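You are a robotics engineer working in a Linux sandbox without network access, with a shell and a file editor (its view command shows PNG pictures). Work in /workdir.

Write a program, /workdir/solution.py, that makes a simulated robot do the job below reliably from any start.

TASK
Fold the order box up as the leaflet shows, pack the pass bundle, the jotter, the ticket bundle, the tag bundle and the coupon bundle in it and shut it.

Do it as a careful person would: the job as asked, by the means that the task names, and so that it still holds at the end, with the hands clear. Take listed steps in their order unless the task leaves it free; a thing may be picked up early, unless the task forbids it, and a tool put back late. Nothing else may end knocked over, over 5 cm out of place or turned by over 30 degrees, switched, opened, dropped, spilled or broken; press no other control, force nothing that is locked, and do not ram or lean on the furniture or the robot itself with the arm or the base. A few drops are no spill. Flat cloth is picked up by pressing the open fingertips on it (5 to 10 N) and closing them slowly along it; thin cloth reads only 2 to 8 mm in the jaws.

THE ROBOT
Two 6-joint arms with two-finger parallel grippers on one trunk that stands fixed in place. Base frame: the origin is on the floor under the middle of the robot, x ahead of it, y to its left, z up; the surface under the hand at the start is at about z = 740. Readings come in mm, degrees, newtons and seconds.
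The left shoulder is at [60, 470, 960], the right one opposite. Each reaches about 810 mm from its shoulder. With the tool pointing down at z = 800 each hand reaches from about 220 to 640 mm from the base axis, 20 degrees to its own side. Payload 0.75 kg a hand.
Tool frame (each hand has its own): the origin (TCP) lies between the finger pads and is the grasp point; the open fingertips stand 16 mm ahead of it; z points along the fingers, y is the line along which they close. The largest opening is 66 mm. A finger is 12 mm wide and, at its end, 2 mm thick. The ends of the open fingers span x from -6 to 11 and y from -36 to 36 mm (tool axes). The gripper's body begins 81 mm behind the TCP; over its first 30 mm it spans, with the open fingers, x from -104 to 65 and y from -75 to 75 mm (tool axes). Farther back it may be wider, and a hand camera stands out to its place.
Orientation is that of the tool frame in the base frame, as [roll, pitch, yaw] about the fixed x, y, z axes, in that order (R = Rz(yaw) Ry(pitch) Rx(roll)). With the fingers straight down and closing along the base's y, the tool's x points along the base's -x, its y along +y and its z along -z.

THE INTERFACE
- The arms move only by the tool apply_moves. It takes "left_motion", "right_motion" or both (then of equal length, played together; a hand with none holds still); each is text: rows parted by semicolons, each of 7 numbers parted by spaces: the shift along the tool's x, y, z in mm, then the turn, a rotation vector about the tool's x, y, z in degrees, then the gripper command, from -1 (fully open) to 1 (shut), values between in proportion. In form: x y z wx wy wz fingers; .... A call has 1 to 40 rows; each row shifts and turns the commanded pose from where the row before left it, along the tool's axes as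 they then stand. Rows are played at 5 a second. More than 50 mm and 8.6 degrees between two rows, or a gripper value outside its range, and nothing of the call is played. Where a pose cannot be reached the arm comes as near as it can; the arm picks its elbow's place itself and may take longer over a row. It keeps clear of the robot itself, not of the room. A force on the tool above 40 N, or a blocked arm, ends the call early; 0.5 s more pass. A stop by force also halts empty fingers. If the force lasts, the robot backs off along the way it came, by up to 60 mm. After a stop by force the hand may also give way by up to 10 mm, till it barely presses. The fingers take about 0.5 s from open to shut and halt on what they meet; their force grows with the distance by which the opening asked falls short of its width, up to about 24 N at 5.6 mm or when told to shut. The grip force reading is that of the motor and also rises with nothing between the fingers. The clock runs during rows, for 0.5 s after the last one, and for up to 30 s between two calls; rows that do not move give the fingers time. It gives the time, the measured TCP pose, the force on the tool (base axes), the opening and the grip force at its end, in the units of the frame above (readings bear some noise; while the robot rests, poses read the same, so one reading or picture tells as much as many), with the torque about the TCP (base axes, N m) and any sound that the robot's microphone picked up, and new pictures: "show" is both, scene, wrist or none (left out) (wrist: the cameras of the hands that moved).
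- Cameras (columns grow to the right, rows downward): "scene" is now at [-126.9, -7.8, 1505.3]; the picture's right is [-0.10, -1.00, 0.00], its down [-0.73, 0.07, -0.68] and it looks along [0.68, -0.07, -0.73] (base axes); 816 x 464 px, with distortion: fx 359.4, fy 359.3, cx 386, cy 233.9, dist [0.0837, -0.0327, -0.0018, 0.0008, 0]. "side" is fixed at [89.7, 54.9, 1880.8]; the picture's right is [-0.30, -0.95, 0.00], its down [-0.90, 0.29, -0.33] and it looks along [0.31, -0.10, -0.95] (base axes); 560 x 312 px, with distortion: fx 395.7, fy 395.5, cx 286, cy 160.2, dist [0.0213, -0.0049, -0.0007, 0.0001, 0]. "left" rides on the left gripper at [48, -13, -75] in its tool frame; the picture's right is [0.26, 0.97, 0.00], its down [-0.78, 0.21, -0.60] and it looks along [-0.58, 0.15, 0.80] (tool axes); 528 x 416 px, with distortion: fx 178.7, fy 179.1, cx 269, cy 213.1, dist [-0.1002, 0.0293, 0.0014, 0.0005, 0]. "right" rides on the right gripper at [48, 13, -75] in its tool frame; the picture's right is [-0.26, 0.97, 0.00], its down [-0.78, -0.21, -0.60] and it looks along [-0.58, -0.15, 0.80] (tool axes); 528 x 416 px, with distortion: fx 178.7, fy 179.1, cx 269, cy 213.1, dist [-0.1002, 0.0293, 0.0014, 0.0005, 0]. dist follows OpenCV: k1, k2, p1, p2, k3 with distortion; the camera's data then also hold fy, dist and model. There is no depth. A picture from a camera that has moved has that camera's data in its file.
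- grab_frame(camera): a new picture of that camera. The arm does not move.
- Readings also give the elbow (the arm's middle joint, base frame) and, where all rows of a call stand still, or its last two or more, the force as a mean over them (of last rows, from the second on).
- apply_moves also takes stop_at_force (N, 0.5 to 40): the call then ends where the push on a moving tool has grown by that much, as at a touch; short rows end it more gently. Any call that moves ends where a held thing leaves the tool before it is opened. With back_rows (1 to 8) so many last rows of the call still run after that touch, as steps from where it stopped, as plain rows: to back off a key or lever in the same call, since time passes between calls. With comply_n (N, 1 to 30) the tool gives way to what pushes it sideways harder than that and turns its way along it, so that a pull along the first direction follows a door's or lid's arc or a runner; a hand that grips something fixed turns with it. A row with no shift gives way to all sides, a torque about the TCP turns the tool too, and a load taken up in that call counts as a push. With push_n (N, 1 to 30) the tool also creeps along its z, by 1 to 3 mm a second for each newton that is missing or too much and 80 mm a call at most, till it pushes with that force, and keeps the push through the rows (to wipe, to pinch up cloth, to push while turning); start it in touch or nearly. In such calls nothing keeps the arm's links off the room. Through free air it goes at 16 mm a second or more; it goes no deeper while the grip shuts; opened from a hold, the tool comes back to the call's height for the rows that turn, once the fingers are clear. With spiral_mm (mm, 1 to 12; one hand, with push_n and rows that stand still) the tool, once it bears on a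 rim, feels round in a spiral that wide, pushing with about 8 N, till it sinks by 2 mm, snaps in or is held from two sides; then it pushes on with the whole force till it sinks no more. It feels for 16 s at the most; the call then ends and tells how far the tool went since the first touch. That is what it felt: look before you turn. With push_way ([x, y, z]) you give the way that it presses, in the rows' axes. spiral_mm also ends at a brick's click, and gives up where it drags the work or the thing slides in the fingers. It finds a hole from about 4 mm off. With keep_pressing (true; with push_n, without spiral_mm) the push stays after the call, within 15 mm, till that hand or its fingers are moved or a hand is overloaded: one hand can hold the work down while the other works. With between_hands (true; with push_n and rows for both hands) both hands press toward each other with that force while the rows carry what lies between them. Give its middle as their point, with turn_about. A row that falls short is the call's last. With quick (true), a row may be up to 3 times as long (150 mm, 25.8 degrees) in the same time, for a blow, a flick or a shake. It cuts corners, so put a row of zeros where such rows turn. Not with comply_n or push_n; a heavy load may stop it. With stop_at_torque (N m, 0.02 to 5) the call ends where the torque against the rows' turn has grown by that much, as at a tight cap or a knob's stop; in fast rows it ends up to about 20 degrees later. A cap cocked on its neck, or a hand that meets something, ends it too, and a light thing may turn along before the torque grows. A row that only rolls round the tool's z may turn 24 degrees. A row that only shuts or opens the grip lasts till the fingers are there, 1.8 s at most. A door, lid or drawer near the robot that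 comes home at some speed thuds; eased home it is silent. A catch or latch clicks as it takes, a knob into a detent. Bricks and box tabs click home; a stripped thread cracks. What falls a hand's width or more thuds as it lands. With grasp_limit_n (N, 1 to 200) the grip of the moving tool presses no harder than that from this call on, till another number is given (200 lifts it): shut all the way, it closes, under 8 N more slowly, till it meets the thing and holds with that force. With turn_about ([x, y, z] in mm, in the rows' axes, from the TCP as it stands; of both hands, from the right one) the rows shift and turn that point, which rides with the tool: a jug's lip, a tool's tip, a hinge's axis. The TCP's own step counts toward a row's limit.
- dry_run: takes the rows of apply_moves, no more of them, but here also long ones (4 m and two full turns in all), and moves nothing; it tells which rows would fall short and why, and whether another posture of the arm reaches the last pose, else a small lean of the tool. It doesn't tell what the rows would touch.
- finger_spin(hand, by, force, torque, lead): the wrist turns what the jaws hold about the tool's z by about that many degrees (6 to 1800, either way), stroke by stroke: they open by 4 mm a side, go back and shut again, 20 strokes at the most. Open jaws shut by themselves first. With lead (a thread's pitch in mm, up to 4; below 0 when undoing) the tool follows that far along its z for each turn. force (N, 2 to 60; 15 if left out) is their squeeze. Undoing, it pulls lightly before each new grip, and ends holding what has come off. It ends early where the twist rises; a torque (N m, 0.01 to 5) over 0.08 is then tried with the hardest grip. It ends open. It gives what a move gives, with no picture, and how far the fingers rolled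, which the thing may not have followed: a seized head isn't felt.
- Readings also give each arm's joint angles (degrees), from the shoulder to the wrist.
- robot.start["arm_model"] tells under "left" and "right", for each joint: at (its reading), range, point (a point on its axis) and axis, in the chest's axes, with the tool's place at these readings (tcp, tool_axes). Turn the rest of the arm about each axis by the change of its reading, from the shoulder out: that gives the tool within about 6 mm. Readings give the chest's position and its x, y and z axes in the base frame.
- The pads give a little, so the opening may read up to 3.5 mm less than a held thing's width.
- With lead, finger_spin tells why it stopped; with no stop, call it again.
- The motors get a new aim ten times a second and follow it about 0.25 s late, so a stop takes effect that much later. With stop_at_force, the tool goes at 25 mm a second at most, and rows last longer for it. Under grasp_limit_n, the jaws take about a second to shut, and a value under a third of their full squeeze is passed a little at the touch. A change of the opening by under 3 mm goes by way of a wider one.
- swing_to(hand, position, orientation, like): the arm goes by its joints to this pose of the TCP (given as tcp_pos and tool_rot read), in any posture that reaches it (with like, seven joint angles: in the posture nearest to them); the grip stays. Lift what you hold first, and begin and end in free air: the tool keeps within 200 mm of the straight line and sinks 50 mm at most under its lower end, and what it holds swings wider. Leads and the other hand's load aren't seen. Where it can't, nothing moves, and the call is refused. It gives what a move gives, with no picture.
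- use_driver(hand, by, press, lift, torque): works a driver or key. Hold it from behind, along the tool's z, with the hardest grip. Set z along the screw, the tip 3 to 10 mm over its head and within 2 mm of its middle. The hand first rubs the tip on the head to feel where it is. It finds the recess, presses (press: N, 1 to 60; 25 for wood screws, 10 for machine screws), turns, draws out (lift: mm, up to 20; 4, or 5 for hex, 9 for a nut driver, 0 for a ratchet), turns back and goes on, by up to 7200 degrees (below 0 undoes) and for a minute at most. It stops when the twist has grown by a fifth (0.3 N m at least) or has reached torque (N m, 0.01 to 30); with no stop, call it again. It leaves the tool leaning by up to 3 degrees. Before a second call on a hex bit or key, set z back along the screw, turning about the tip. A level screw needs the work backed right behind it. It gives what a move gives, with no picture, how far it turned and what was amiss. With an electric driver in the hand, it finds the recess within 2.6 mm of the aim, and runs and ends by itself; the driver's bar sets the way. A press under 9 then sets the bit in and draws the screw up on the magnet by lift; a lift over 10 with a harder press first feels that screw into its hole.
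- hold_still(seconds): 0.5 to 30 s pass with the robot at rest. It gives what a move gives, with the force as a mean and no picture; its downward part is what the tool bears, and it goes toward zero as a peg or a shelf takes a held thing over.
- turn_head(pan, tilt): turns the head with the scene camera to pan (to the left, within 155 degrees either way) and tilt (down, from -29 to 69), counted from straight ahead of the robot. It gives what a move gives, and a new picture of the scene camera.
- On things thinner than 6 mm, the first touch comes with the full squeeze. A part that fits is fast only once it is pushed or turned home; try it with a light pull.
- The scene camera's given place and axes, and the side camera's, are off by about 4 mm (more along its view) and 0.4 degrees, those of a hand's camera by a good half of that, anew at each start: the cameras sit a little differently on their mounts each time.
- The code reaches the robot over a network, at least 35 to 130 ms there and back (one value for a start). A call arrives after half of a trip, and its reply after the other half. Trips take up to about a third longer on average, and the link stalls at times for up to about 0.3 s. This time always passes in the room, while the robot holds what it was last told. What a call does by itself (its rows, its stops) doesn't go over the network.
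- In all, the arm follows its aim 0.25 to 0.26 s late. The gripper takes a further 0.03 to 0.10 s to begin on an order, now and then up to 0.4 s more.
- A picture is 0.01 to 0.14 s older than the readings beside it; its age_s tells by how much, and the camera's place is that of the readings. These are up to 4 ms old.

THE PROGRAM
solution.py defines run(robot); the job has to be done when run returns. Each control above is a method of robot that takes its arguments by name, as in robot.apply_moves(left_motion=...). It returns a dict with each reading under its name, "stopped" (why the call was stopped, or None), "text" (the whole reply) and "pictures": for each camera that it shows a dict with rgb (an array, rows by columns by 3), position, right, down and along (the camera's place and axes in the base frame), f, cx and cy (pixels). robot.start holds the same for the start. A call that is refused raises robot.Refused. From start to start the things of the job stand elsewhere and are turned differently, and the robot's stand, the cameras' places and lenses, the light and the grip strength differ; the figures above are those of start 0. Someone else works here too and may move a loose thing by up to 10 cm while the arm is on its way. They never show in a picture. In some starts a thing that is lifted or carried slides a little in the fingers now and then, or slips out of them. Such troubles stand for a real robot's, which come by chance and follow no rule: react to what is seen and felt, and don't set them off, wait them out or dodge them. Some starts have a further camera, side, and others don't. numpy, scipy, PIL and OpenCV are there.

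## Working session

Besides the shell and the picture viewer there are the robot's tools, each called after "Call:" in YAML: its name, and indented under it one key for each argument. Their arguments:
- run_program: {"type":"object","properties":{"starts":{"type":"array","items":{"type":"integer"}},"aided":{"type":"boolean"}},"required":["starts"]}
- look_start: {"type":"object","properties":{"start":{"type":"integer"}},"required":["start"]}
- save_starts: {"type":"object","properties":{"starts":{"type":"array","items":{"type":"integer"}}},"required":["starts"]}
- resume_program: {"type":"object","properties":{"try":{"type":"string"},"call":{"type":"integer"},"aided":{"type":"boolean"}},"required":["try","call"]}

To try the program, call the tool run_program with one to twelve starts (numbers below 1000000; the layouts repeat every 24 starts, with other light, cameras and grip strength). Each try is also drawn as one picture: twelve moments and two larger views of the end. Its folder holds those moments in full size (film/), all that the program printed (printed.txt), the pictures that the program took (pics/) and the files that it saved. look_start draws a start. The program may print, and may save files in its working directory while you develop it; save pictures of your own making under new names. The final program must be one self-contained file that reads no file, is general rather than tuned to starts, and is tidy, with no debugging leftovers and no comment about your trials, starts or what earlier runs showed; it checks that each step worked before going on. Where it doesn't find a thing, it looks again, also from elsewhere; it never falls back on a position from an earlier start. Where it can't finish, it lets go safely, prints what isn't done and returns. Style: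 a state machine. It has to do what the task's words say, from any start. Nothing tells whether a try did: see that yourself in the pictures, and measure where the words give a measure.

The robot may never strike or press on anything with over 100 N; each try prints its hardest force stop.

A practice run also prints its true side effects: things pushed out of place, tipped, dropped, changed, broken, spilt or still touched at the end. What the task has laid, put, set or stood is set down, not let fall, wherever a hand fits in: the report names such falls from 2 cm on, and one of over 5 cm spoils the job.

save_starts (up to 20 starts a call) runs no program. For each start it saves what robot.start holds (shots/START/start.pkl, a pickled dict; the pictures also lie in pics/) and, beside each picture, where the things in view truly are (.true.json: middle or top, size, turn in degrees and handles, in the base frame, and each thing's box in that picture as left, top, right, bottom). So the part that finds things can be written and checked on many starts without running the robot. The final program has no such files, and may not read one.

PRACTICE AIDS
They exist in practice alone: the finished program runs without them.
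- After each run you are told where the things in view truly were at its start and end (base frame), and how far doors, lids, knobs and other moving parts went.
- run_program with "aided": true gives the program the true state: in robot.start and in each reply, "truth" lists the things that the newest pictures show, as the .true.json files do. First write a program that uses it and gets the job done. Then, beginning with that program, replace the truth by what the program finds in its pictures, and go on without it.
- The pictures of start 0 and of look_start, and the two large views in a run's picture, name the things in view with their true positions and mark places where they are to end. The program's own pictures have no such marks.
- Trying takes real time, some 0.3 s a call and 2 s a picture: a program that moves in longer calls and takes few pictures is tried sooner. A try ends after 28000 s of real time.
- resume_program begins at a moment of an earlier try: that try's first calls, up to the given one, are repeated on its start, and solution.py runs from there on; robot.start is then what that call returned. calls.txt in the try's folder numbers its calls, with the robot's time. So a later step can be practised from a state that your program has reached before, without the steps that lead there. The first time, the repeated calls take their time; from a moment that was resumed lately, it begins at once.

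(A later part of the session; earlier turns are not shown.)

```bash
cd /workdir && cat src/c_vision.py src/c_wbundles.py
```

```text
# ------------------------------------------------------------------ seeing

class View:
    """One picture with its camera's data and the arms' readings."""

    def __init__(self, camera, picture, reply):
        self.camera = camera
        self.rgb = np.asarray(picture["rgb"])
        self.position = np.array(picture["position"], float)
        self.axes = np.array([picture["right"], picture["down"], picture["along"]], float).T
        self.focal = vec(picture["f"], picture.get("fy", picture["f"]))
        self.centre = vec(picture["cx"], picture["cy"])
        self.dist = picture.get("dist", [0] * 5)
        self.tools = {hand: read_pose(reply, hand) for hand in HANDS}
        self.joints = {hand: joint_angles(hand, *self.tools[hand]) for hand in HANDS}
        self.gaps = {hand: reply[hand + "_finger_gap"] for hand in HANDS}
        smooth = cv2.GaussianBlur(self.rgb.astype(np.float32), (0, 0), 0.7)
        self.light = smooth.mean(2)
        self.warmth = (smooth[..., 0] - smooth[..., 2]) / (3 * self.light + 30)

    def project(self, pose, points):
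        local = (points - pose[0]) @ pose[1]
        depth = np.maximum(local[..., 2], 1)
        x, y = local[..., 0] / depth, local[..., 1] / depth
        k1, k2, p1, p2, k3 = self.dist
        r2 = np.minimum(x * x + y * y, 5)
        scale = 1 + r2 * (k1 + r2 * (k2 + r2 * k3))
        u = x * scale + 2 * p1 * x * y + p2 * (r2 + 2 * x * x)
        v = y * scale + 2 * p2 * x * y + p1 * (r2 + 2 * y * y)
        return np.stack([u, v], -1) * self.focal + self.centre

    def shows(self, pose, points, border=4):
        pixels = self.project(pose, points)
        size = vec(*self.light.shape[::-1])
        ahead = unit(points - pose[0]) @ pose[1][:, 2] > 0.45
        return ahead & (pixels > border).all(-1) & (pixels < size - 1 - border).all(-1)


def sample(image, pixels):
    return map_coordinates(image, [pixels[..., 1], pixels[..., 0]], order=1, mode="nearest")


def hand_spheres(gap):
    """The gripper as spheres (x, y, z, radius) in its tool frame."""
    spheres = [(0, y, -93, 24) for y in (-60, -30, 0, 30, 60)]
    spheres += [(0, 0, z, 38) for z in (-120, -155, -190)]
    spheres += [(-50, 0, -120, 24), (-84, 0, -116, 30)]
    for s in (-1, 1):
        for z in (13, 7, 0, -8, -17, -27, -38, -50, -65):
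            taper = min(16 - z, 70) / 74
            spheres.append((3, s * (gap / 2 + 1 + 8 * taper), z, 5.5 + 15 * taper))
    return np.array(spheres, float)


PLACE, ANGLES = slice(0, 3), slice(3, 17)
ARM = {"left": slice(17, 26), "right": slice(26, 35)}
MOUNT = {"left": slice(35, 41), "right": slice(41, 47), "scene": slice(47, 53), "side": slice(53, 59)}
JITTER = vec(0.15, 0.15, 0.15, 0.06, 0.06, 0.06)
EDGE_NOISE, EDGE_BIAS = 0.8, 0.5


def slot(name):
    return 2 + NAMES.index(name)


class Estimate:
    """Box place, crease angles and the errors of arms and cameras, with their covariance.

    It is kept up to date by fitting the model's outline to the card's outline in pictures.
    """

    def __init__(self):
        self.x = np.zeros(59)
        self.x[:2] = 400, 40
        spread = np.zeros(59)
        spread[PLACE] = 10, 10, 3
        spread[ANGLES] = 0.05
        for hand in HANDS:
            spread[ARM[hand]] = 1.2, 0.6, 0.6, 2.5, 2.5, 2.5, 1.5, 1.5, 1.2
            spread[MOUNT[hand]] = 1.5, 1.5, 2.5, 0.2, 0.2, 0.2
        for camera in ("scene", "side"):
            spread[MOUNT[camera]] = 3, 3, 6, 0.35, 0.35, 0.35
        self.cov = np.diag(spread**2)

    def take(self, other):
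        self.x, self.cov = other.x.copy(), other.cov.copy()
        return self

    def angle(self, name):
        return self.x[slot(name)]

    def suppose(self, name, angle, spread):
        """Take a crease to be at this angle, give or take the spread."""
        i = slot(name)
        self.x[i] = angle
        self.cov[i, :] = self.cov[:, i] = 0
        self.cov[i, i] = spread**2

    def supposing(self, angles):
        """A copy in which the creases have about these angles."""
        trial = Estimate().take(self)
        for name, angle in angles.items():
            trial.suppose(name, angle, 8)
        return trial

    def settle(self):
        """Take the creases to stay as they are."""
        for name in NAMES[1:]:
            self.suppose(name, self.angle(name), 0.05)

    def loosen(self, shift, yaw):
        """Allow for the box having slid and turned."""
        self.cov[PLACE, PLACE] += np.diag([shift**2, shift**2, yaw**2])

    def frames(self, x=None):
        x = self.x if x is None else x
        return panel_frames(x[PLACE], x[ANGLES])

    def arm(self, hand, joints, x=None):
        """Where the tool and the joints truly are at these joint readings."""
        error = (self.x if x is None else x)[ARM[hand]]
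        position, axes, points, _ = chain(hand, joints + error[:6])
        return position + error[6:], axes, points + error[6:]

    def reading(self, hand, position, axes):
        """The joint readings at which the tool truly has this pose."""
        error = self.x[ARM[hand]]
        return joint_angles(hand, position - error[6:], axes) - error[:6]

    def camera(self, view, x=None, jitter=np.zeros(6)):
        x = self.x if x is None else x
        position, axes = view.position, view.axes
        if view.camera in HANDS:
            read_position, read_axes = view.tools[view.camera]
            true_position, true_axes, _ = self.arm(view.camera, view.joints[view.camera], x)
            change = true_axes @ read_axes.T
            position, axes = true_position + change @ (position - read_position), change @ axes
        error = x[MOUNT[view.camera]] + jitter
        return position + axes @ error[:3], axes @ turn(error[3:])

    def robot_hides(self, view, eye, points, margin):
        """Which points lie behind (or in line with) a part of the robot."""
        spheres = []
        for hand in HANDS:
            position, axes, joints = self.arm(hand, view.joints[hand])
            local = hand_spheres(view.gaps[hand])
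            if hand == view.camera:
                local = local[local[:, 2] > -70]
            else:
                local = np.vstack([local, (50, 0, -80, 30)])
                local[:, 3] += margin
                for a, b in (joints[1:3], joints[2:4]):
                    spheres += [(*(a + (b - a) * t), 42 + margin) for t in np.linspace(0, 1, 8)]
            spheres += list(np.c_[position + local[:, :3] @ axes.T, local[:, 3] + 1])
        spheres = np.array(spheres)
        centres = spheres[:, :3] - eye
        along = unit(points - eye) @ centres.T
        miss = (centres**2).sum(1) - along**2
        return ((along > 0) & (miss < spheres[:, 3]**2)).any(1)

    def outline(self, view, x, jitter, reach):
        """The model's edge points that this view should show against something other than card."""
        frames = self.frames(x)
        pose = self.camera(view, x, jitter)
        axes = np.array([frames[name][0] for name in NAMES])[RIM_PANEL]
        origins = np.array([frames[name][1] for name in NAMES])[RIM_PANEL]
        carry = lambda v: np.einsum("nij,nj->ni", axes, v)
        normals, faces = carry(RIM_NORMAL), axes[:, :, 2]
        sight = unit(pose[0] - origins - carry(RIM_POINT))
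        facing, edge_on = (faces * sight).sum(1), (normals * sight).sum(1)
        local = RIM_POINT - np.outer(np.sign(facing * edge_on), UP) * CARD / 2
        points = origins + carry(local)
        tangents = np.cross(faces, normals)
        outward = unit(np.cross(tangents, sight))
        outward *= np.sign((outward * normals).sum(1))[:, None]
        keep = view.shows(pose, points)
        scale = np.linalg.norm(points - pose[0], axis=1)[:, None] / view.focal[0]
        for step in (1.5, 2 + reach / 2):
            rays = unit(points + outward * (0.7 + scale * step) - pose[0])
            keep &= np.isinf(card_depth(frames, pose[0], rays))
        keep &= ~self.robot_hides(view, pose[0], points, 4 + reach / 2)
        keep &= (points[:, 0] - 180) * (pose[0][2] - 833) > (180 - pose[0][0]) * (833 - points[:, 2])
        pixels = view.project(pose, points)
        across = unit(view.project(pose, points + tangents) - pixels)[:, ::-1] * [1, -1]
        across *= np.sign((across * (view.project(pose, points + outward) - pixels)).sum(1))[:, None]
        return RIM_PANEL[keep], local[keep], pixels[keep], across[keep]

    @staticmethod
    def edge_offsets(view, pixels, across, reach):
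        """How far out along each normal the card ends, and whether an edge was found there."""
        steps = np.arange(-reach - 1, reach + 1.01, 0.5)
        profile = sample(view.warmth, pixels[:, None] + steps[:, None] * across[:, None])
        drop = profile[:, :-4] - profile[:, 4:]
        steps = steps[2:-2]
        best = (drop * (1 - 0.4 * (steps / reach)**2)).argmax(1)
        peak = drop[np.arange(len(best)), best]
        weight = np.maximum(drop - 0.6 * peak[:, None], 0) * (abs(steps - steps[best, None]) <= 2)
        offsets = (weight * steps).sum(1) / (weight.sum(1) + 1e-9) + EDGE_BIAS
        return offsets, (peak > 0.03) & (best > 0) & (best < len(steps) - 1)

    def fit(self, views, reaches=(8, 5, 3, 3)):
        """Fit the estimate to the views; gives the share of the outline that then matches."""
        size = len(self.x)
        total = size + 6 * len(views)
        prior = np.zeros((total, total))
        prior[:size, :size] = np.linalg.inv(self.cov)
        prior[size:, size:] = np.diag(np.tile(JITTER, len(views))**-2.0)
        mean = np.r_[self.x, np.zeros(total - size)]
        state = mean.copy()
        for reach in reaches:
            terms = [self.linearise(view, state, size + 6 * k, reach) for k, view in enumerate(views)]
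            slopes, offsets, found = (np.concatenate(part) for part in zip(*terms))
            step = np.zeros(total)
            for width in (reach, reach / 2, reach / 4, max(reach / 6, 0.6)):
                misses = offsets - slopes @ step
                weights = found / (1 + (misses / width)**2)**2 / EDGE_NOISE**2
                information = prior + slopes.T @ (slopes * weights[:, None])
                step = np.linalg.solve(information, slopes.T @ (weights * offsets) + prior @ (mean - state))
            state += step
            self.x = state[:size].copy()
        self.cov = np.linalg.inv(information)[:size, :size]
        return np.sum(found & (abs(misses) < 1.5)) / (len(found) + 1)

    def linearise(self, view, state, first, reach):
        """Edge offsets in one view and their slopes by the state."""
        size, own = len(self.x), slice(first, first + 6)
        panel, local, pixels, across = self.outline(view, state[:size], state[own], reach)

        def placed(s):
            frames = self.frames(s)
            axes = np.array([frames[name][0] for name in NAMES])[panel]
            return np.array([frames[name][1] for name in NAMES])[panel] + np.einsum("nij,nj->ni", axes, local)

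        points, pose = placed(state), self.camera(view, state, state[own])
        parts = [PLACE, ANGLES, MOUNT[view.camera], own, ARM.get(view.camera, slice(0, 0))]
        slopes = np.zeros((len(panel), len(state)))
        for i in np.r_[tuple(parts)]:
            nudged = state.copy()
            nudged[i] += 0.01
            if i < ANGLES.stop:
                moved = view.project(pose, placed(nudged))
            else:
                moved = view.project(self.camera(view, nudged, nudged[own]), points)
            slopes[:, i] = ((moved - pixels) * across).sum(1) / 0.01
        return (slopes, *self.edge_offsets(view, pixels, across, reach))


def top_view(estimate, view, height, xs, ys):
    """The picture redrawn on a level plane (rows along x), and where the plane is seen."""
    points = np.stack([*np.meshgrid(xs, ys, indexing="ij"), np.full((len(xs), len(ys)), height)], -1)
    pose = estimate.camera(view)
    pixels = view.project(pose, points).astype(np.float32)
    seen = view.shows(pose, points, 1)
    seen &= ~estimate.robot_hides(view, pose[0], points.reshape(-1, 3), 8).reshape(seen.shape)
    seen &= (points[..., 0] - 180) * (pose[0][2] - 833) > (180 - pose[0][0]) * (833 - height)
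    return cv2.remap(view.rgb, pixels[..., 0], pixels[..., 1], cv2.INTER_LINEAR).astype(np.float32), seen


def find_box(estimate, view, yaws):
    """Place (x, y, yaw) at which the box, folded as estimated, best covers the card seen in a wide view."""
    cell = 5.0
    xs, ys = np.arange(-200, 1100, cell), np.arange(-750, 750, cell)
    rgb, seen = top_view(estimate, view, TABLE, xs, ys)
    warmth = (rgb[..., 0] - rgb[..., 2]) / (rgb.sum(2) + 30)
    middle = seen & (abs(xs - 430) < 200)[:, None] & (abs(ys) < 450)
    table, card = np.percentile(warmth[middle], (25, 90))
    vote = np.float32((np.clip((warmth - table) / (card - table), 0, 1) * 2 - 1) * seen)
    eye, centre = estimate.camera(view)[0], estimate.x[:2]
    best = (-1, None)
    for yaw in yaws:
        inside = np.zeros((161, 161), np.uint8)
        for name, (axes, origin) in panel_frames((*centre, yaw), estimate.x[ANGLES]).items():
            rays = origin + PANELS[name].corners @ axes[:, :2].T - eye
            shadow = eye[:2] + rays[:, :2] * (TABLE - eye[2]) / rays[:, 2:]
            cv2.fillConvexPoly(inside, np.int32(((shadow - centre) / cell + 80)[:, ::-1] * 16), 1, shift=4)
        shape = np.float32(2.0 * inside - cv2.dilate(inside, np.ones((9, 9), np.uint8)))
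        scores = cv2.matchTemplate(vote, shape, cv2.TM_CCORR)
        i, j = np.unravel_index(scores.argmax(), scores.shape)
        score = scores[i, j] / abs(shape).sum()
        if score > best[0]:
            best = score, vec(xs[i + 80], ys[j + 80], wrap(yaw))
    return best[1]


# ----------------------------------------------------- seeing the bundles
# Colours are differences from the table's, on the scales of log_colours().

BUNDLE_HEIGHT = 16.0
BUNDLES = {
    "pass bundle": (89, 51, (-0.28, 0.02, -0.05, 0.12)),
    "jotter": (89, 51, (0.04, 0.02, 0.13, 0.2)),
    "ticket bundle": (90, 45, (0.13, -0.36, -0.02, 0.12)),
    "tag bundle": (80, 45, (0.46, 0.52, 0.02, 0.12)),
    "coupon bundle": (80, 40, (0.03, 0.44, -0.08, 0.12)),
}
BAND_COLOUR = (0.46, 0.22, -0.07, 0.03)
ON_TABLE = (0, 0, -0.03, 0.07), (1, 1, 1, 0.8)            # the ground's colour, and the scales' weights
ON_CARD = (0.5, 0.14, -0.45, 0), (1, 1, 0.35, 0)


def log_colours(rgb, cell):
    """Warmth, greenness, lightness and fine print; a colour cast only adds a constant to them."""
    r, g, b = np.moveaxis(np.log(rgb + 10), -1, 0)
    light = (r + g + b) / 3
    size = 2 * int(5 / cell) + 1
    strokes = cv2.morphologyEx(light, cv2.MORPH_BLACKHAT, np.ones((size, size), np.uint8))
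    return np.stack([r - b, 1.2 * (2 * g - r - b), 0.8 * (light + strokes),
                     cv2.GaussianBlur(np.minimum(3 * strokes, 0.5), (0, 0), 4 / cell)])


def bundle_regions(name, offsets, cell, parallax):
    """Soft masks of the ground round a bundle, its top, its band and the sides that show, in its own axes."""
    length, width, _ = BUNDLES[name]

    def patch(middle, *half):
        return np.clip((half - abs(offsets - middle)) / cell + 0.5, 0, 1).prod(-1)

    top, band = patch(0, length / 2, width / 2), patch((0.277 * length, 0), 0.1 * length, width / 2)
    whole, around = (np.max([patch(t * parallax, length / 2 + rim, width / 2 + rim) for t in (0, 0.5, 1)], 0)
                     for rim in (0, 10))
    return np.float32([around - whole, top - band, band, whole - top])


def match_bundle(estimate, view, name, centre, reach, cell, yaws, floor=0.0, ground=ON_TABLE):
    """The place (x, y, yaw) within reach of the centre where the bundle matches best, and how well (0 to 1)."""
    eye = estimate.camera(view)[0]
    parallax = (eye[:2] - centre[:2]) * min(BUNDLE_HEIGHT / (eye[2] - TABLE - floor), 0.2)
    pad = int((68 + np.linalg.norm(parallax)) / cell)
    xs, ys = (c + cell * np.arange(-int(reach / cell) - pad, int(reach / cell) + pad + 1) for c in centre[:2])
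    rgb, seen = top_view(estimate, view, TABLE + floor + BUNDLE_HEIGHT, xs, ys)
    seen &= cv2.blur(rgb.mean(2), (3, 3)) > 0.18 * np.percentile(view.light, 75)
    colours = log_colours(rgb, cell) * seen * np.reshape(ground[1], (4, 1, 1))
    shape = [next_fast_len(n) for n in seen.shape]
    layers = rfft2(np.float32([seen, (colours**2).sum(0), *colours]), shape)
    colour = BUNDLES[name][2]
    palette = np.float32([ground[0], colour, BAND_COLOUR, (*colour[:2], colour[2] - 0.3, 0.15)]) * np.float32(ground[1])
    expected = palette[1:3] - palette[0]
    offsets = np.stack(np.meshgrid(*[cell * np.arange(pad, -pad - 1, -1)] * 2, indexing="ij"), -1)
    best = vec(*centre[:2], 0), 0.0
    for yaw in yaws:
        own = rz(yaw)[:2, :2]
        regions = bundle_regions(name, offsets @ own, cell, parallax @ own)
        sums = irfft2(rfft2(regions, shape)[:, None] * layers, shape)[..., 2 * pad:len(xs), 2 * pad:len(ys)]
        counts, count = sums[:, 0], sums[:, 0].sum(0) + 1
        shown, drawn = sums[:, 2:].sum(0), np.tensordot(palette.T, counts, 1)
        shared = np.tensordot(palette, sums[:, 2:], 2) - (shown * drawn).sum(0) / count
        spread = sums[:, 1].sum(0) + np.tensordot((palette**2).sum(1), counts, 1) - (shown**2 + drawn**2).sum(0) / count
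        means = sums[:3, 2:] / (counts[:3, None] + 1)
        steps = means[1:] - means[0]
        likeness = np.tensordot(expected, steps, 2) / np.sqrt((expected**2).sum() * (steps**2).sum((0, 1)) + 1e-6)
        visible = np.min(counts[:3] / regions[:3].sum((1, 2))[:, None, None], 0)
        scores = 2 * shared / (spread + 0.1) * np.maximum(likeness, 0)**4 * np.clip(visible / 0.45, 0, 1)
        i, j = np.unravel_index(scores.argmax(), scores.shape)
        if scores[i, j] > best[1]:
            best = vec(xs[i + pad], ys[j + pad], yaw), scores[i, j]
    return best


def spot_bundle(estimate, view, name, centres, reach, yaws, **where):
    """Search coarsely round each of the centres, then finely."""
    place, _ = max((match_bundle(estimate, view, name, centre, reach, 4.0, yaws, **where) for centre in centres),
                   key=lambda found: found[1])
    return match_bundle(estimate, view, name, place, 7, 1.0, place[2] + np.arange(-12, 13, 2), **where)
```

```bash
cd /workdir && cat src/d_arm.py src/e_plan.py
```

```text
# ------------------------------------------------------------------ moving

STIFFNESS = vec(1.0, 5.0, 3.5, 1.4, 1.8, 1.0)        # N m per degree
SAG = vec(0, 0.14, 0.14, 0.45, 0.45, 0)              # degrees per N m of weight
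FRICTION = vec(0.14, 0.22, 0.12, 0.13, 0.13, 0.1)    # degrees of lag
LOAD_FRICTION = vec(0.08, 0.08, 0.08, 0.08, 0.08, 0)  # further degrees per N m


class Trouble(Exception):
    """A step did not work out."""


class Stopped(Trouble):
    """The robot cut a move short."""


class Pose:
    """A true tool pose, with the opening and the force that the fingertips are to exert."""

    def __init__(self, position, axes, gap, force=(0, 0, 0)):
        self.position = np.array(position, float)
        self.axes = axes
        self.gap = gap
        self.force = np.array(force, float)

    def but(self, shift=(0, 0, 0), gap=None, force=None):
        return Pose(self.position + shift, self.axes, self.gap if gap is None else gap,
                    self.force if force is None else force)

    def toward(self, other, t):
        axes = self.axes @ turn(rotvec(self.axes.T @ other.axes) * t)
        mix = lambda a, b: a + (b - a) * t
        return Pose(mix(self.position, other.position), axes, mix(self.gap, other.gap),
                    mix(self.force, other.force))

    def tip(self, finger=0):
        return self.position + self.axes @ tip_offset(self.gap, finger)


def tip_offset(gap, finger):
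    """The end of a finger's pad (finger: -1, 1, or 0 for the middle) in the tool frame."""
    return vec(3, finger * gap / 2, FINGER_TIP)


def at_tip(point, axes, gap, finger=0, force=(0, 0, 0)):
    return Pose(point - axes @ tip_offset(gap, finger), axes, gap, force)


def weight_torques(hand, q):
    position, tool, points, axes = chain(hand, q)
    masses = [(1, 0.8, points[1] * 0.35 + points[2] * 0.65), (2, 0.32, points[2] * 0.65 + points[3] * 0.35),
              (3, 0.41, points[2] * 0.17 + points[3] * 0.83), (4, 0.115, points[3] + tool[:, 2] * 45),
              (5, 0.6, position + tool @ vec(-8, 0, -100))]
    torques = np.zeros(6)
    for link, mass, centre in masses:
        torques[:link + 1] += (np.cross(centre - points, -0.00981 * mass * UP) * axes).sum(1)[:link + 1]
    return torques


class Arm:
    """Turns wanted true poses into rows, making up for sag, friction and give."""

    def __init__(self, hand, estimate):
        self.hand = hand
        self.estimate = estimate
        self.goal = self.command = self.strain = None
        self.drag = np.zeros(6)
        self.trim = np.zeros(3)     # what is added to the wanted place because the tool fell short
        self.adrift = True          # whether the robot's commanded pose is known only roughly

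    def aim(self, pose):
        """The pose to command so that the tool comes to the wanted one."""
        q = self.estimate.reading(self.hand, pose.position + self.trim, pose.axes)
        position, tool, points, axes = chain(self.hand, q)
        levers = position + tool[:, 2] * FINGER_TIP - points
        push = (np.cross(levers, pose.force) * axes).sum(1) / 1000
        weight = weight_torques(self.hand, q)
        strain = q + push / STIFFNESS
        if self.strain is not None:
            self.drag = np.clip(self.drag + (strain - self.strain) / 0.15, -1, 1)
        self.strain = strain
        lag = self.drag * (FRICTION + LOAD_FRICTION * abs(push - weight))
        return chain(self.hand, strain - SAG * weight + lag)[:2]

    def restart(self, pose):
        """Take the arm to be at rest in this pose."""
        self.strain, self.drag, self.trim, self.adrift = None, np.zeros(6), np.zeros(3), True
        self.command, self.goal = self.aim(pose), pose

    def row(self, pose):
        """A row toward the pose, and whether it gets there."""
        target, start = Pose(*self.aim(pose), 0), Pose(*self.command, 0)
        count = 1 + int(max(np.linalg.norm(target.position - start.position) / 49,
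                            np.linalg.norm(rotvec(start.axes.T @ target.axes)) / 8.4))
        step = start.toward(target, 1 / count)
        self.command, self.goal = (step.position, step.axes), pose
        return np.r_[(step.position - start.position) @ start.axes, rotvec(start.axes.T @ step.axes),
                     np.clip(1 - 2 * pose.gap / WIDEST, -1, 1)], count == 1

    def route(self, poses, speed, spin):
        """The poses with steps filled in between them."""
        route, before = [], self.goal
        for pose in poses:
            count = 1 + int(max(np.linalg.norm(pose.position - before.position) / speed,
                                np.linalg.norm(rotvec(before.axes.T @ pose.axes)) / spin,
                                np.linalg.norm(pose.force - before.force) / 6) - 1e-6)
            route += [before.toward(pose, k / count) for k in range(1, count + 1)]
            before = pose
        return route


class Rig:
    """The robot with its two arms, its cameras and what they have shown."""

    def __init__(self, robot):
        self.robot = robot
        self.reply = robot.start
        self.estimate = Estimate()
        self.arms = {hand: Arm(hand, self.estimate) for hand in HANDS}
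        self.bundles = {}       # where each bundle was last seen
        self.packed = []
        self.carried = None     # the hand that holds a bundle, and the pose where it took it
        self.outcomes = [{}]    # the crease angles that the last step may have left
        self.focus = 0          # the y, in the box's frame, of the part that is being worked on
        self.clicks = self.pinches = 0
        self.peaks = {}         # how far each crease has been bent

    def note(self, reply):
        self.reply = reply
        self.clicks += sum(line.count("click") for line in reply["text"].splitlines() if line.startswith("heard"))
        return reply

    def now(self, hand):
        """The tool's true pose, from the newest reading."""
        joints = joint_angles(hand, *read_pose(self.reply, hand))
        return Pose(*self.estimate.arm(hand, joints)[:2], self.reply[hand + "_finger_gap"])

    def goal(self, hand):
        return self.arms[hand].goal

    def shortfall(self, hand):
        return self.goal(hand).position - self.now(hand).position

    def trim(self, hand, share=(1, 1, 0)):
        """Make up, from now on, for what the hand has come to rest off its goal."""
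        self.arms[hand].trim += np.clip(self.shortfall(hand) * share, -8, 8)

    def swing(self, hand, pose):
        """Go to a pose in free air by the joints, which also tells where the command stands."""
        arm = self.arms[hand]
        arm.restart(pose.but(gap=self.reply[hand + "_finger_gap"]))
        position, axes = arm.command
        like = np.insert(joint_angles(hand, position, axes), 2, 0)
        if hand == "left":
            like *= (-1, 1, 1, 1, -1, 1, -1)
        orientation = Rotation.from_matrix(axes).as_euler("xyz", degrees=True)
        self.note(self.robot.swing_to(hand=hand, position=position.tolist(),
                                      orientation=orientation.tolist(), like=like.tolist()))
        arm.adrift = False

    def move(self, ways, speed=30, spin=6, wait=0, carrying=False, **options):
        """Take each hand through its list of poses, then stay for so many rows."""
        routes = {hand: self.arms[hand].route(poses, speed, spin) for hand, poses in ways.items()}
        for hand, route in routes.items():
            if min(reach_margin(hand, *chain(hand, self.estimate.reading(hand, p.position, p.axes))[:2])
                   for p in route) < 0.5:
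                raise Trouble("a pose is out of the %s hand's reach" % hand)
        done, length = 0, max(map(len, routes.values())) + wait
        while done < length:
            texts, reached = {hand: [] for hand in routes}, []
            while done < length and len(reached) < 40:
                rows = {hand: self.arms[hand].row(route[min(done, len(route) - 1)]) for hand, route in routes.items()}
                for hand, (row, _) in rows.items():
                    texts[hand].append(" ".join("%.4f" % v for v in row))
                done += all(there for _, there in rows.values())
                reached.append(done)
            reply = self.note(self.robot.apply_moves(
                **{hand + "_motion": ";".join(rows) for hand, rows in texts.items()}, **options))
            stop = reply["stopped"] or ("out of reach" if "out of reach" in reply["text"] else "")
            if stop:
                for hand in HANDS:
                    self.arms[hand].restart(self.now(hand))
                if carrying or "left the tool" not in stop:
                    raise Stopped(stop)
                row = re.search(r"row (\d+)", stop)
                done = min(reached[int(row[1]) - 1] if row else done, length - 1)

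    def view(self, camera):
        reply = self.robot.grab_frame(camera=camera)
        return View(camera, reply["pictures"][camera], self.reply)


# ---------------------------------------------------------- choosing poses

SIDE_OF = {"left": 1, "right": -1}
OTHER = {"left": "right", "right": "left"}
PLATE_X, PLATE_Z = 185.0, 846.0       # the robot's own deck, with the margin that it keeps
LEAFLET_X, LEAFLET_Y = 598.0, 320.0


def box_axes(rig):
    return rz(rig.estimate.x[2])


def box_point(rig, x, y, z):
    return vec(*rig.estimate.x[:2], TABLE) + box_axes(rig) @ vec(x, y, z)


def lid_slope(rig):
    return rig.estimate.angle("back") + rig.estimate.angle("lid")


def pointing(closing, lean=(0, 0, 0)):
    """Tool axes with y along the closing line, pointing down, then turned by the lean."""
    y = unit(np.array(closing, float))
    return turn(lean) @ np.array([np.cross(y, -UP), y, -UP]).T


def heading(hand, point):
    d = point - SHOULDER[hand]
    return np.arctan2(d[1], d[0]) / RAD


def leaning(direction, lean):
    """Tool axes with the fingers pointing down and, by the lean, along the direction."""
    return rz(direction) @ ry(-lean) @ DOWN


def resting_on(point, axes, gap, force):
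    """The pose in which the lowest corner of the fingertips lies level with the point."""
    return at_tip(point + UP * 5 * abs(axes[2, 0]), axes, gap, 0, (0, 0, -force))


def looking(hand, target, distance, tilt, direction, roll=0):
    """A pose from which the hand's camera sees the target just beside the fingers."""
    axes = leaning(direction, tilt) @ rz(roll)
    sight = axes @ unit(vec(-0.2, 0.08 * SIDE_OF[hand], 1))
    eye = target - sight * distance
    return within_reach(hand, Pose(eye - axes @ vec(48, -13 * SIDE_OF[hand], -75), axes, WIDEST))


def spheres_of(poses, fingers=True):
    """The gripper's spheres in the room for each of the poses."""
    every = []
    for pose in poses:
        local = np.vstack([hand_spheres(pose.gap), (45, 0, -90, 23)])
        local = local[local[:, 2] < (99 if fingers else -60)]
        every.append(np.c_[pose.position + local[:, :3] @ pose.axes.T, local[:, 3]])
    return np.vstack(every)


def gap_between(a, b):
    return (cdist(a[:, :3], b[:, :3]) - a[:, 3:] - b[:, 3]).min()


def forearm_spheres(hand, poses):
    spheres = []
    for pose in poses:
        elbow, wrist = chain(hand, joint_angles(hand, pose.position, pose.axes))[2][2:4]
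        spheres += [(*(wrist + (elbow - wrist) * t), 40) for t in (0, 0.15, 0.3, 0.45)]
    return np.array(spheres)


def card_spheres(frames):
    return np.vstack([np.c_[origin + PANELS[name].grid @ axes.T, np.full(len(PANELS[name].grid), 2)]
                      for name, (axes, origin) in frames.items()])


def lid_spheres(estimate):
    return card_spheres({name: frame for name, frame in estimate.frames().items() if "lid" in (name, PANELS[name].parent)})


def freedom(hand, poses):
    """The least room (in mm, reach counted alike) that the gripper's body has from the fixed things along the poses."""
    x, y, z, radius = spheres_of(poses, fingers=False).T
    deck = np.hypot(np.maximum(x - PLATE_X, 0), np.maximum(z - PLATE_Z, 0)) - radius
    leaflet = np.maximum((LEAFLET_X + 0.55 * (z - TABLE) - x) * 0.87, abs(y) - LEAFLET_Y) - radius
    reach = min(reach_margin(hand, pose.position, pose.axes) for pose in poses)
    return min(deck.min(), leaflet.min(), (z - TABLE - radius).min(), 3 * reach - 9)


def card_room(hand, poses, card, fingers=True):
    return gap_between(np.vstack([spheres_of(poses, fingers), forearm_spheres(hand, poses)]), card)


def ranked(estimate, hand, ways, enough=20):
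    """(score, poses) for each way, given as (cost, poses); the best first."""
    card = card_spheres(estimate.frames())
    scored = [(min(freedom(hand, poses), card_room(hand, poses, card, False), enough) - cost, poses) for cost, poses in ways]
    return sorted(scored, key=lambda pair: -pair[0])


def choose(rig, ways, creases={}):
    """One of its ways for each hand, such that they have most room from each other and from the box with these creases."""
    best = {hand: ranked(rig.estimate.supposing(creases), hand, options)[:12] for hand, options in ways.items()}
    for hand, options in best.items():
        if options[0][0] < -12:
            raise Trouble("the %s hand has no room" % hand)
    if len(best) == 1:
        say("  choose", {h: round(o[0][0]) for h, o in best.items()})
        return {hand: options[0][1] for hand, options in best.items()}
    shapes = {hand: [spheres_of(poses) for _, poses in options] for hand, options in best.items()}
    pairs = [(left[0] + right[0] + 2 * min(gap_between(a, b), 25), left[1], right[1], left[0], right[0], gap_between(a, b))
             for left, a in zip(best["left"], shapes["left"]) for right, b in zip(best["right"], shapes["right"])]
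    _, left, right, *rest = max(pairs, key=lambda pair: pair[0])
    say("  choose", vec(*rest))
    return {"left": left, "right": right}


def within_reach(hand, pose):
    """The pose, drawn toward the shoulder if the arm would have to stretch for it."""
    wrist = pose.position - pose.axes[:, 2] * HAND - SHOULDER[hand]
    return pose.but(-unit(wrist * (1, 1, 0)) * max(np.linalg.norm(wrist) - 590, 0))


def transit(hand, start, end, corners=(), step=400):
    """Poses along straight lines by way of the corners (x, y), with the tool turning as the joints would turn it."""
    a, b = (joint_angles(hand, pose.position, pose.axes) for pose in (start, end))
    points = np.array([start.position[:2], *corners, end.position[:2]])
    lengths = np.r_[0, np.cumsum(np.linalg.norm(np.diff(points, axis=0), axis=1) + 1e-3)]
    count = 1 + int(max(abs(b - a).max() / 30, lengths[-1] / step))
    poses = []
    for t in np.union1d(np.arange(1, count) / count, lengths[1:-1] / lengths[-1]):
        x, y = (np.interp(t * lengths[-1], lengths, column) for column in points.T)
        z = start.position[2] + (end.position[2] - start.position[2]) * t
        poses.append(within_reach(hand, Pose((x, y, z), chain(hand, a + (b - a) * t)[1], end.gap)))
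    return poses + [end]


def detours(rig, start, end):
    """Costs and corners of the ways round the near side of the raised lid, the cheapest first."""
    ends = [((pose.position - box_point(rig, 0, 0, 0)) @ box_axes(rig))[:2] for pose in (start, end)]
    back, front = sorted(ends, key=lambda point: point[1])
    ways = []
    for wide, deep, ahead, skipped in product((0, 25, 50), (0, 80), (0, 50), range(3)):
        aside, behind, level = -178 - wide, min(back[1], -300 - deep), min(front[1] + ahead, 30)
        corners = [(back[0], behind), (aside, behind), (aside, level)][skipped:] + [(min(front[0], -20), level)] * (ahead > 0)
        corners = [box_point(rig, *corner, 0)[:2] for corner in corners]
        ways.append((len(corners) + wide / 25 + deep / 80, corners[::1 if ends[0][1] < ends[1][1] else -1]))
    return sorted(ways, key=lambda way: way[0])


def way_across(rig, hand, start, end, step, shaped=list):
    """Poses from the start to the end: straight, or round the lid where that stands in the way."""
    best = shaped(transit(hand, start, end, (), step))
    if lid_slope(rig) > 8:
        lid = lid_spheres(rig.estimate)
        enough = min(card_room(hand, shaped([start, end]), lid), 30)
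        score = min(card_room(hand, best, lid), enough)
        for cost, corners in detours(rig, start, end):
            if score < enough - cost:
                poses = shaped(transit(hand, start, end, corners, step))
                room = min(card_room(hand, poses, lid), enough) + 3 * min(freedom(hand, poses) - 2, 0)
                score, best = max((score, best), (room - cost, poses), key=lambda pair: pair[0])
        say("  across", hand, round(enough), round(score), len(best))
    return best


def travel(rig, targets, height=130):
    """Take the hands up, across and down to the targets, the fingertips at least so high on the way."""
    def above(hand, pose):
        return within_reach(hand, pose.but(UP * max(TABLE + height - pose.tip()[2], 0), force=(0, 0, 0)))
    ways = {}
    for hand, target in targets.items():
        start = above(hand, rig.goal(hand))
        rig.arms[hand].trim[:] = 0
        if rig.arms[hand].adrift:
            rig.move({hand: [start]})
            rig.swing(hand, start)
        ways[hand] = [start, *way_across(rig, hand, start, above(hand, target), 39), target]
    rig.move(ways, speed=40, spin=8)
```

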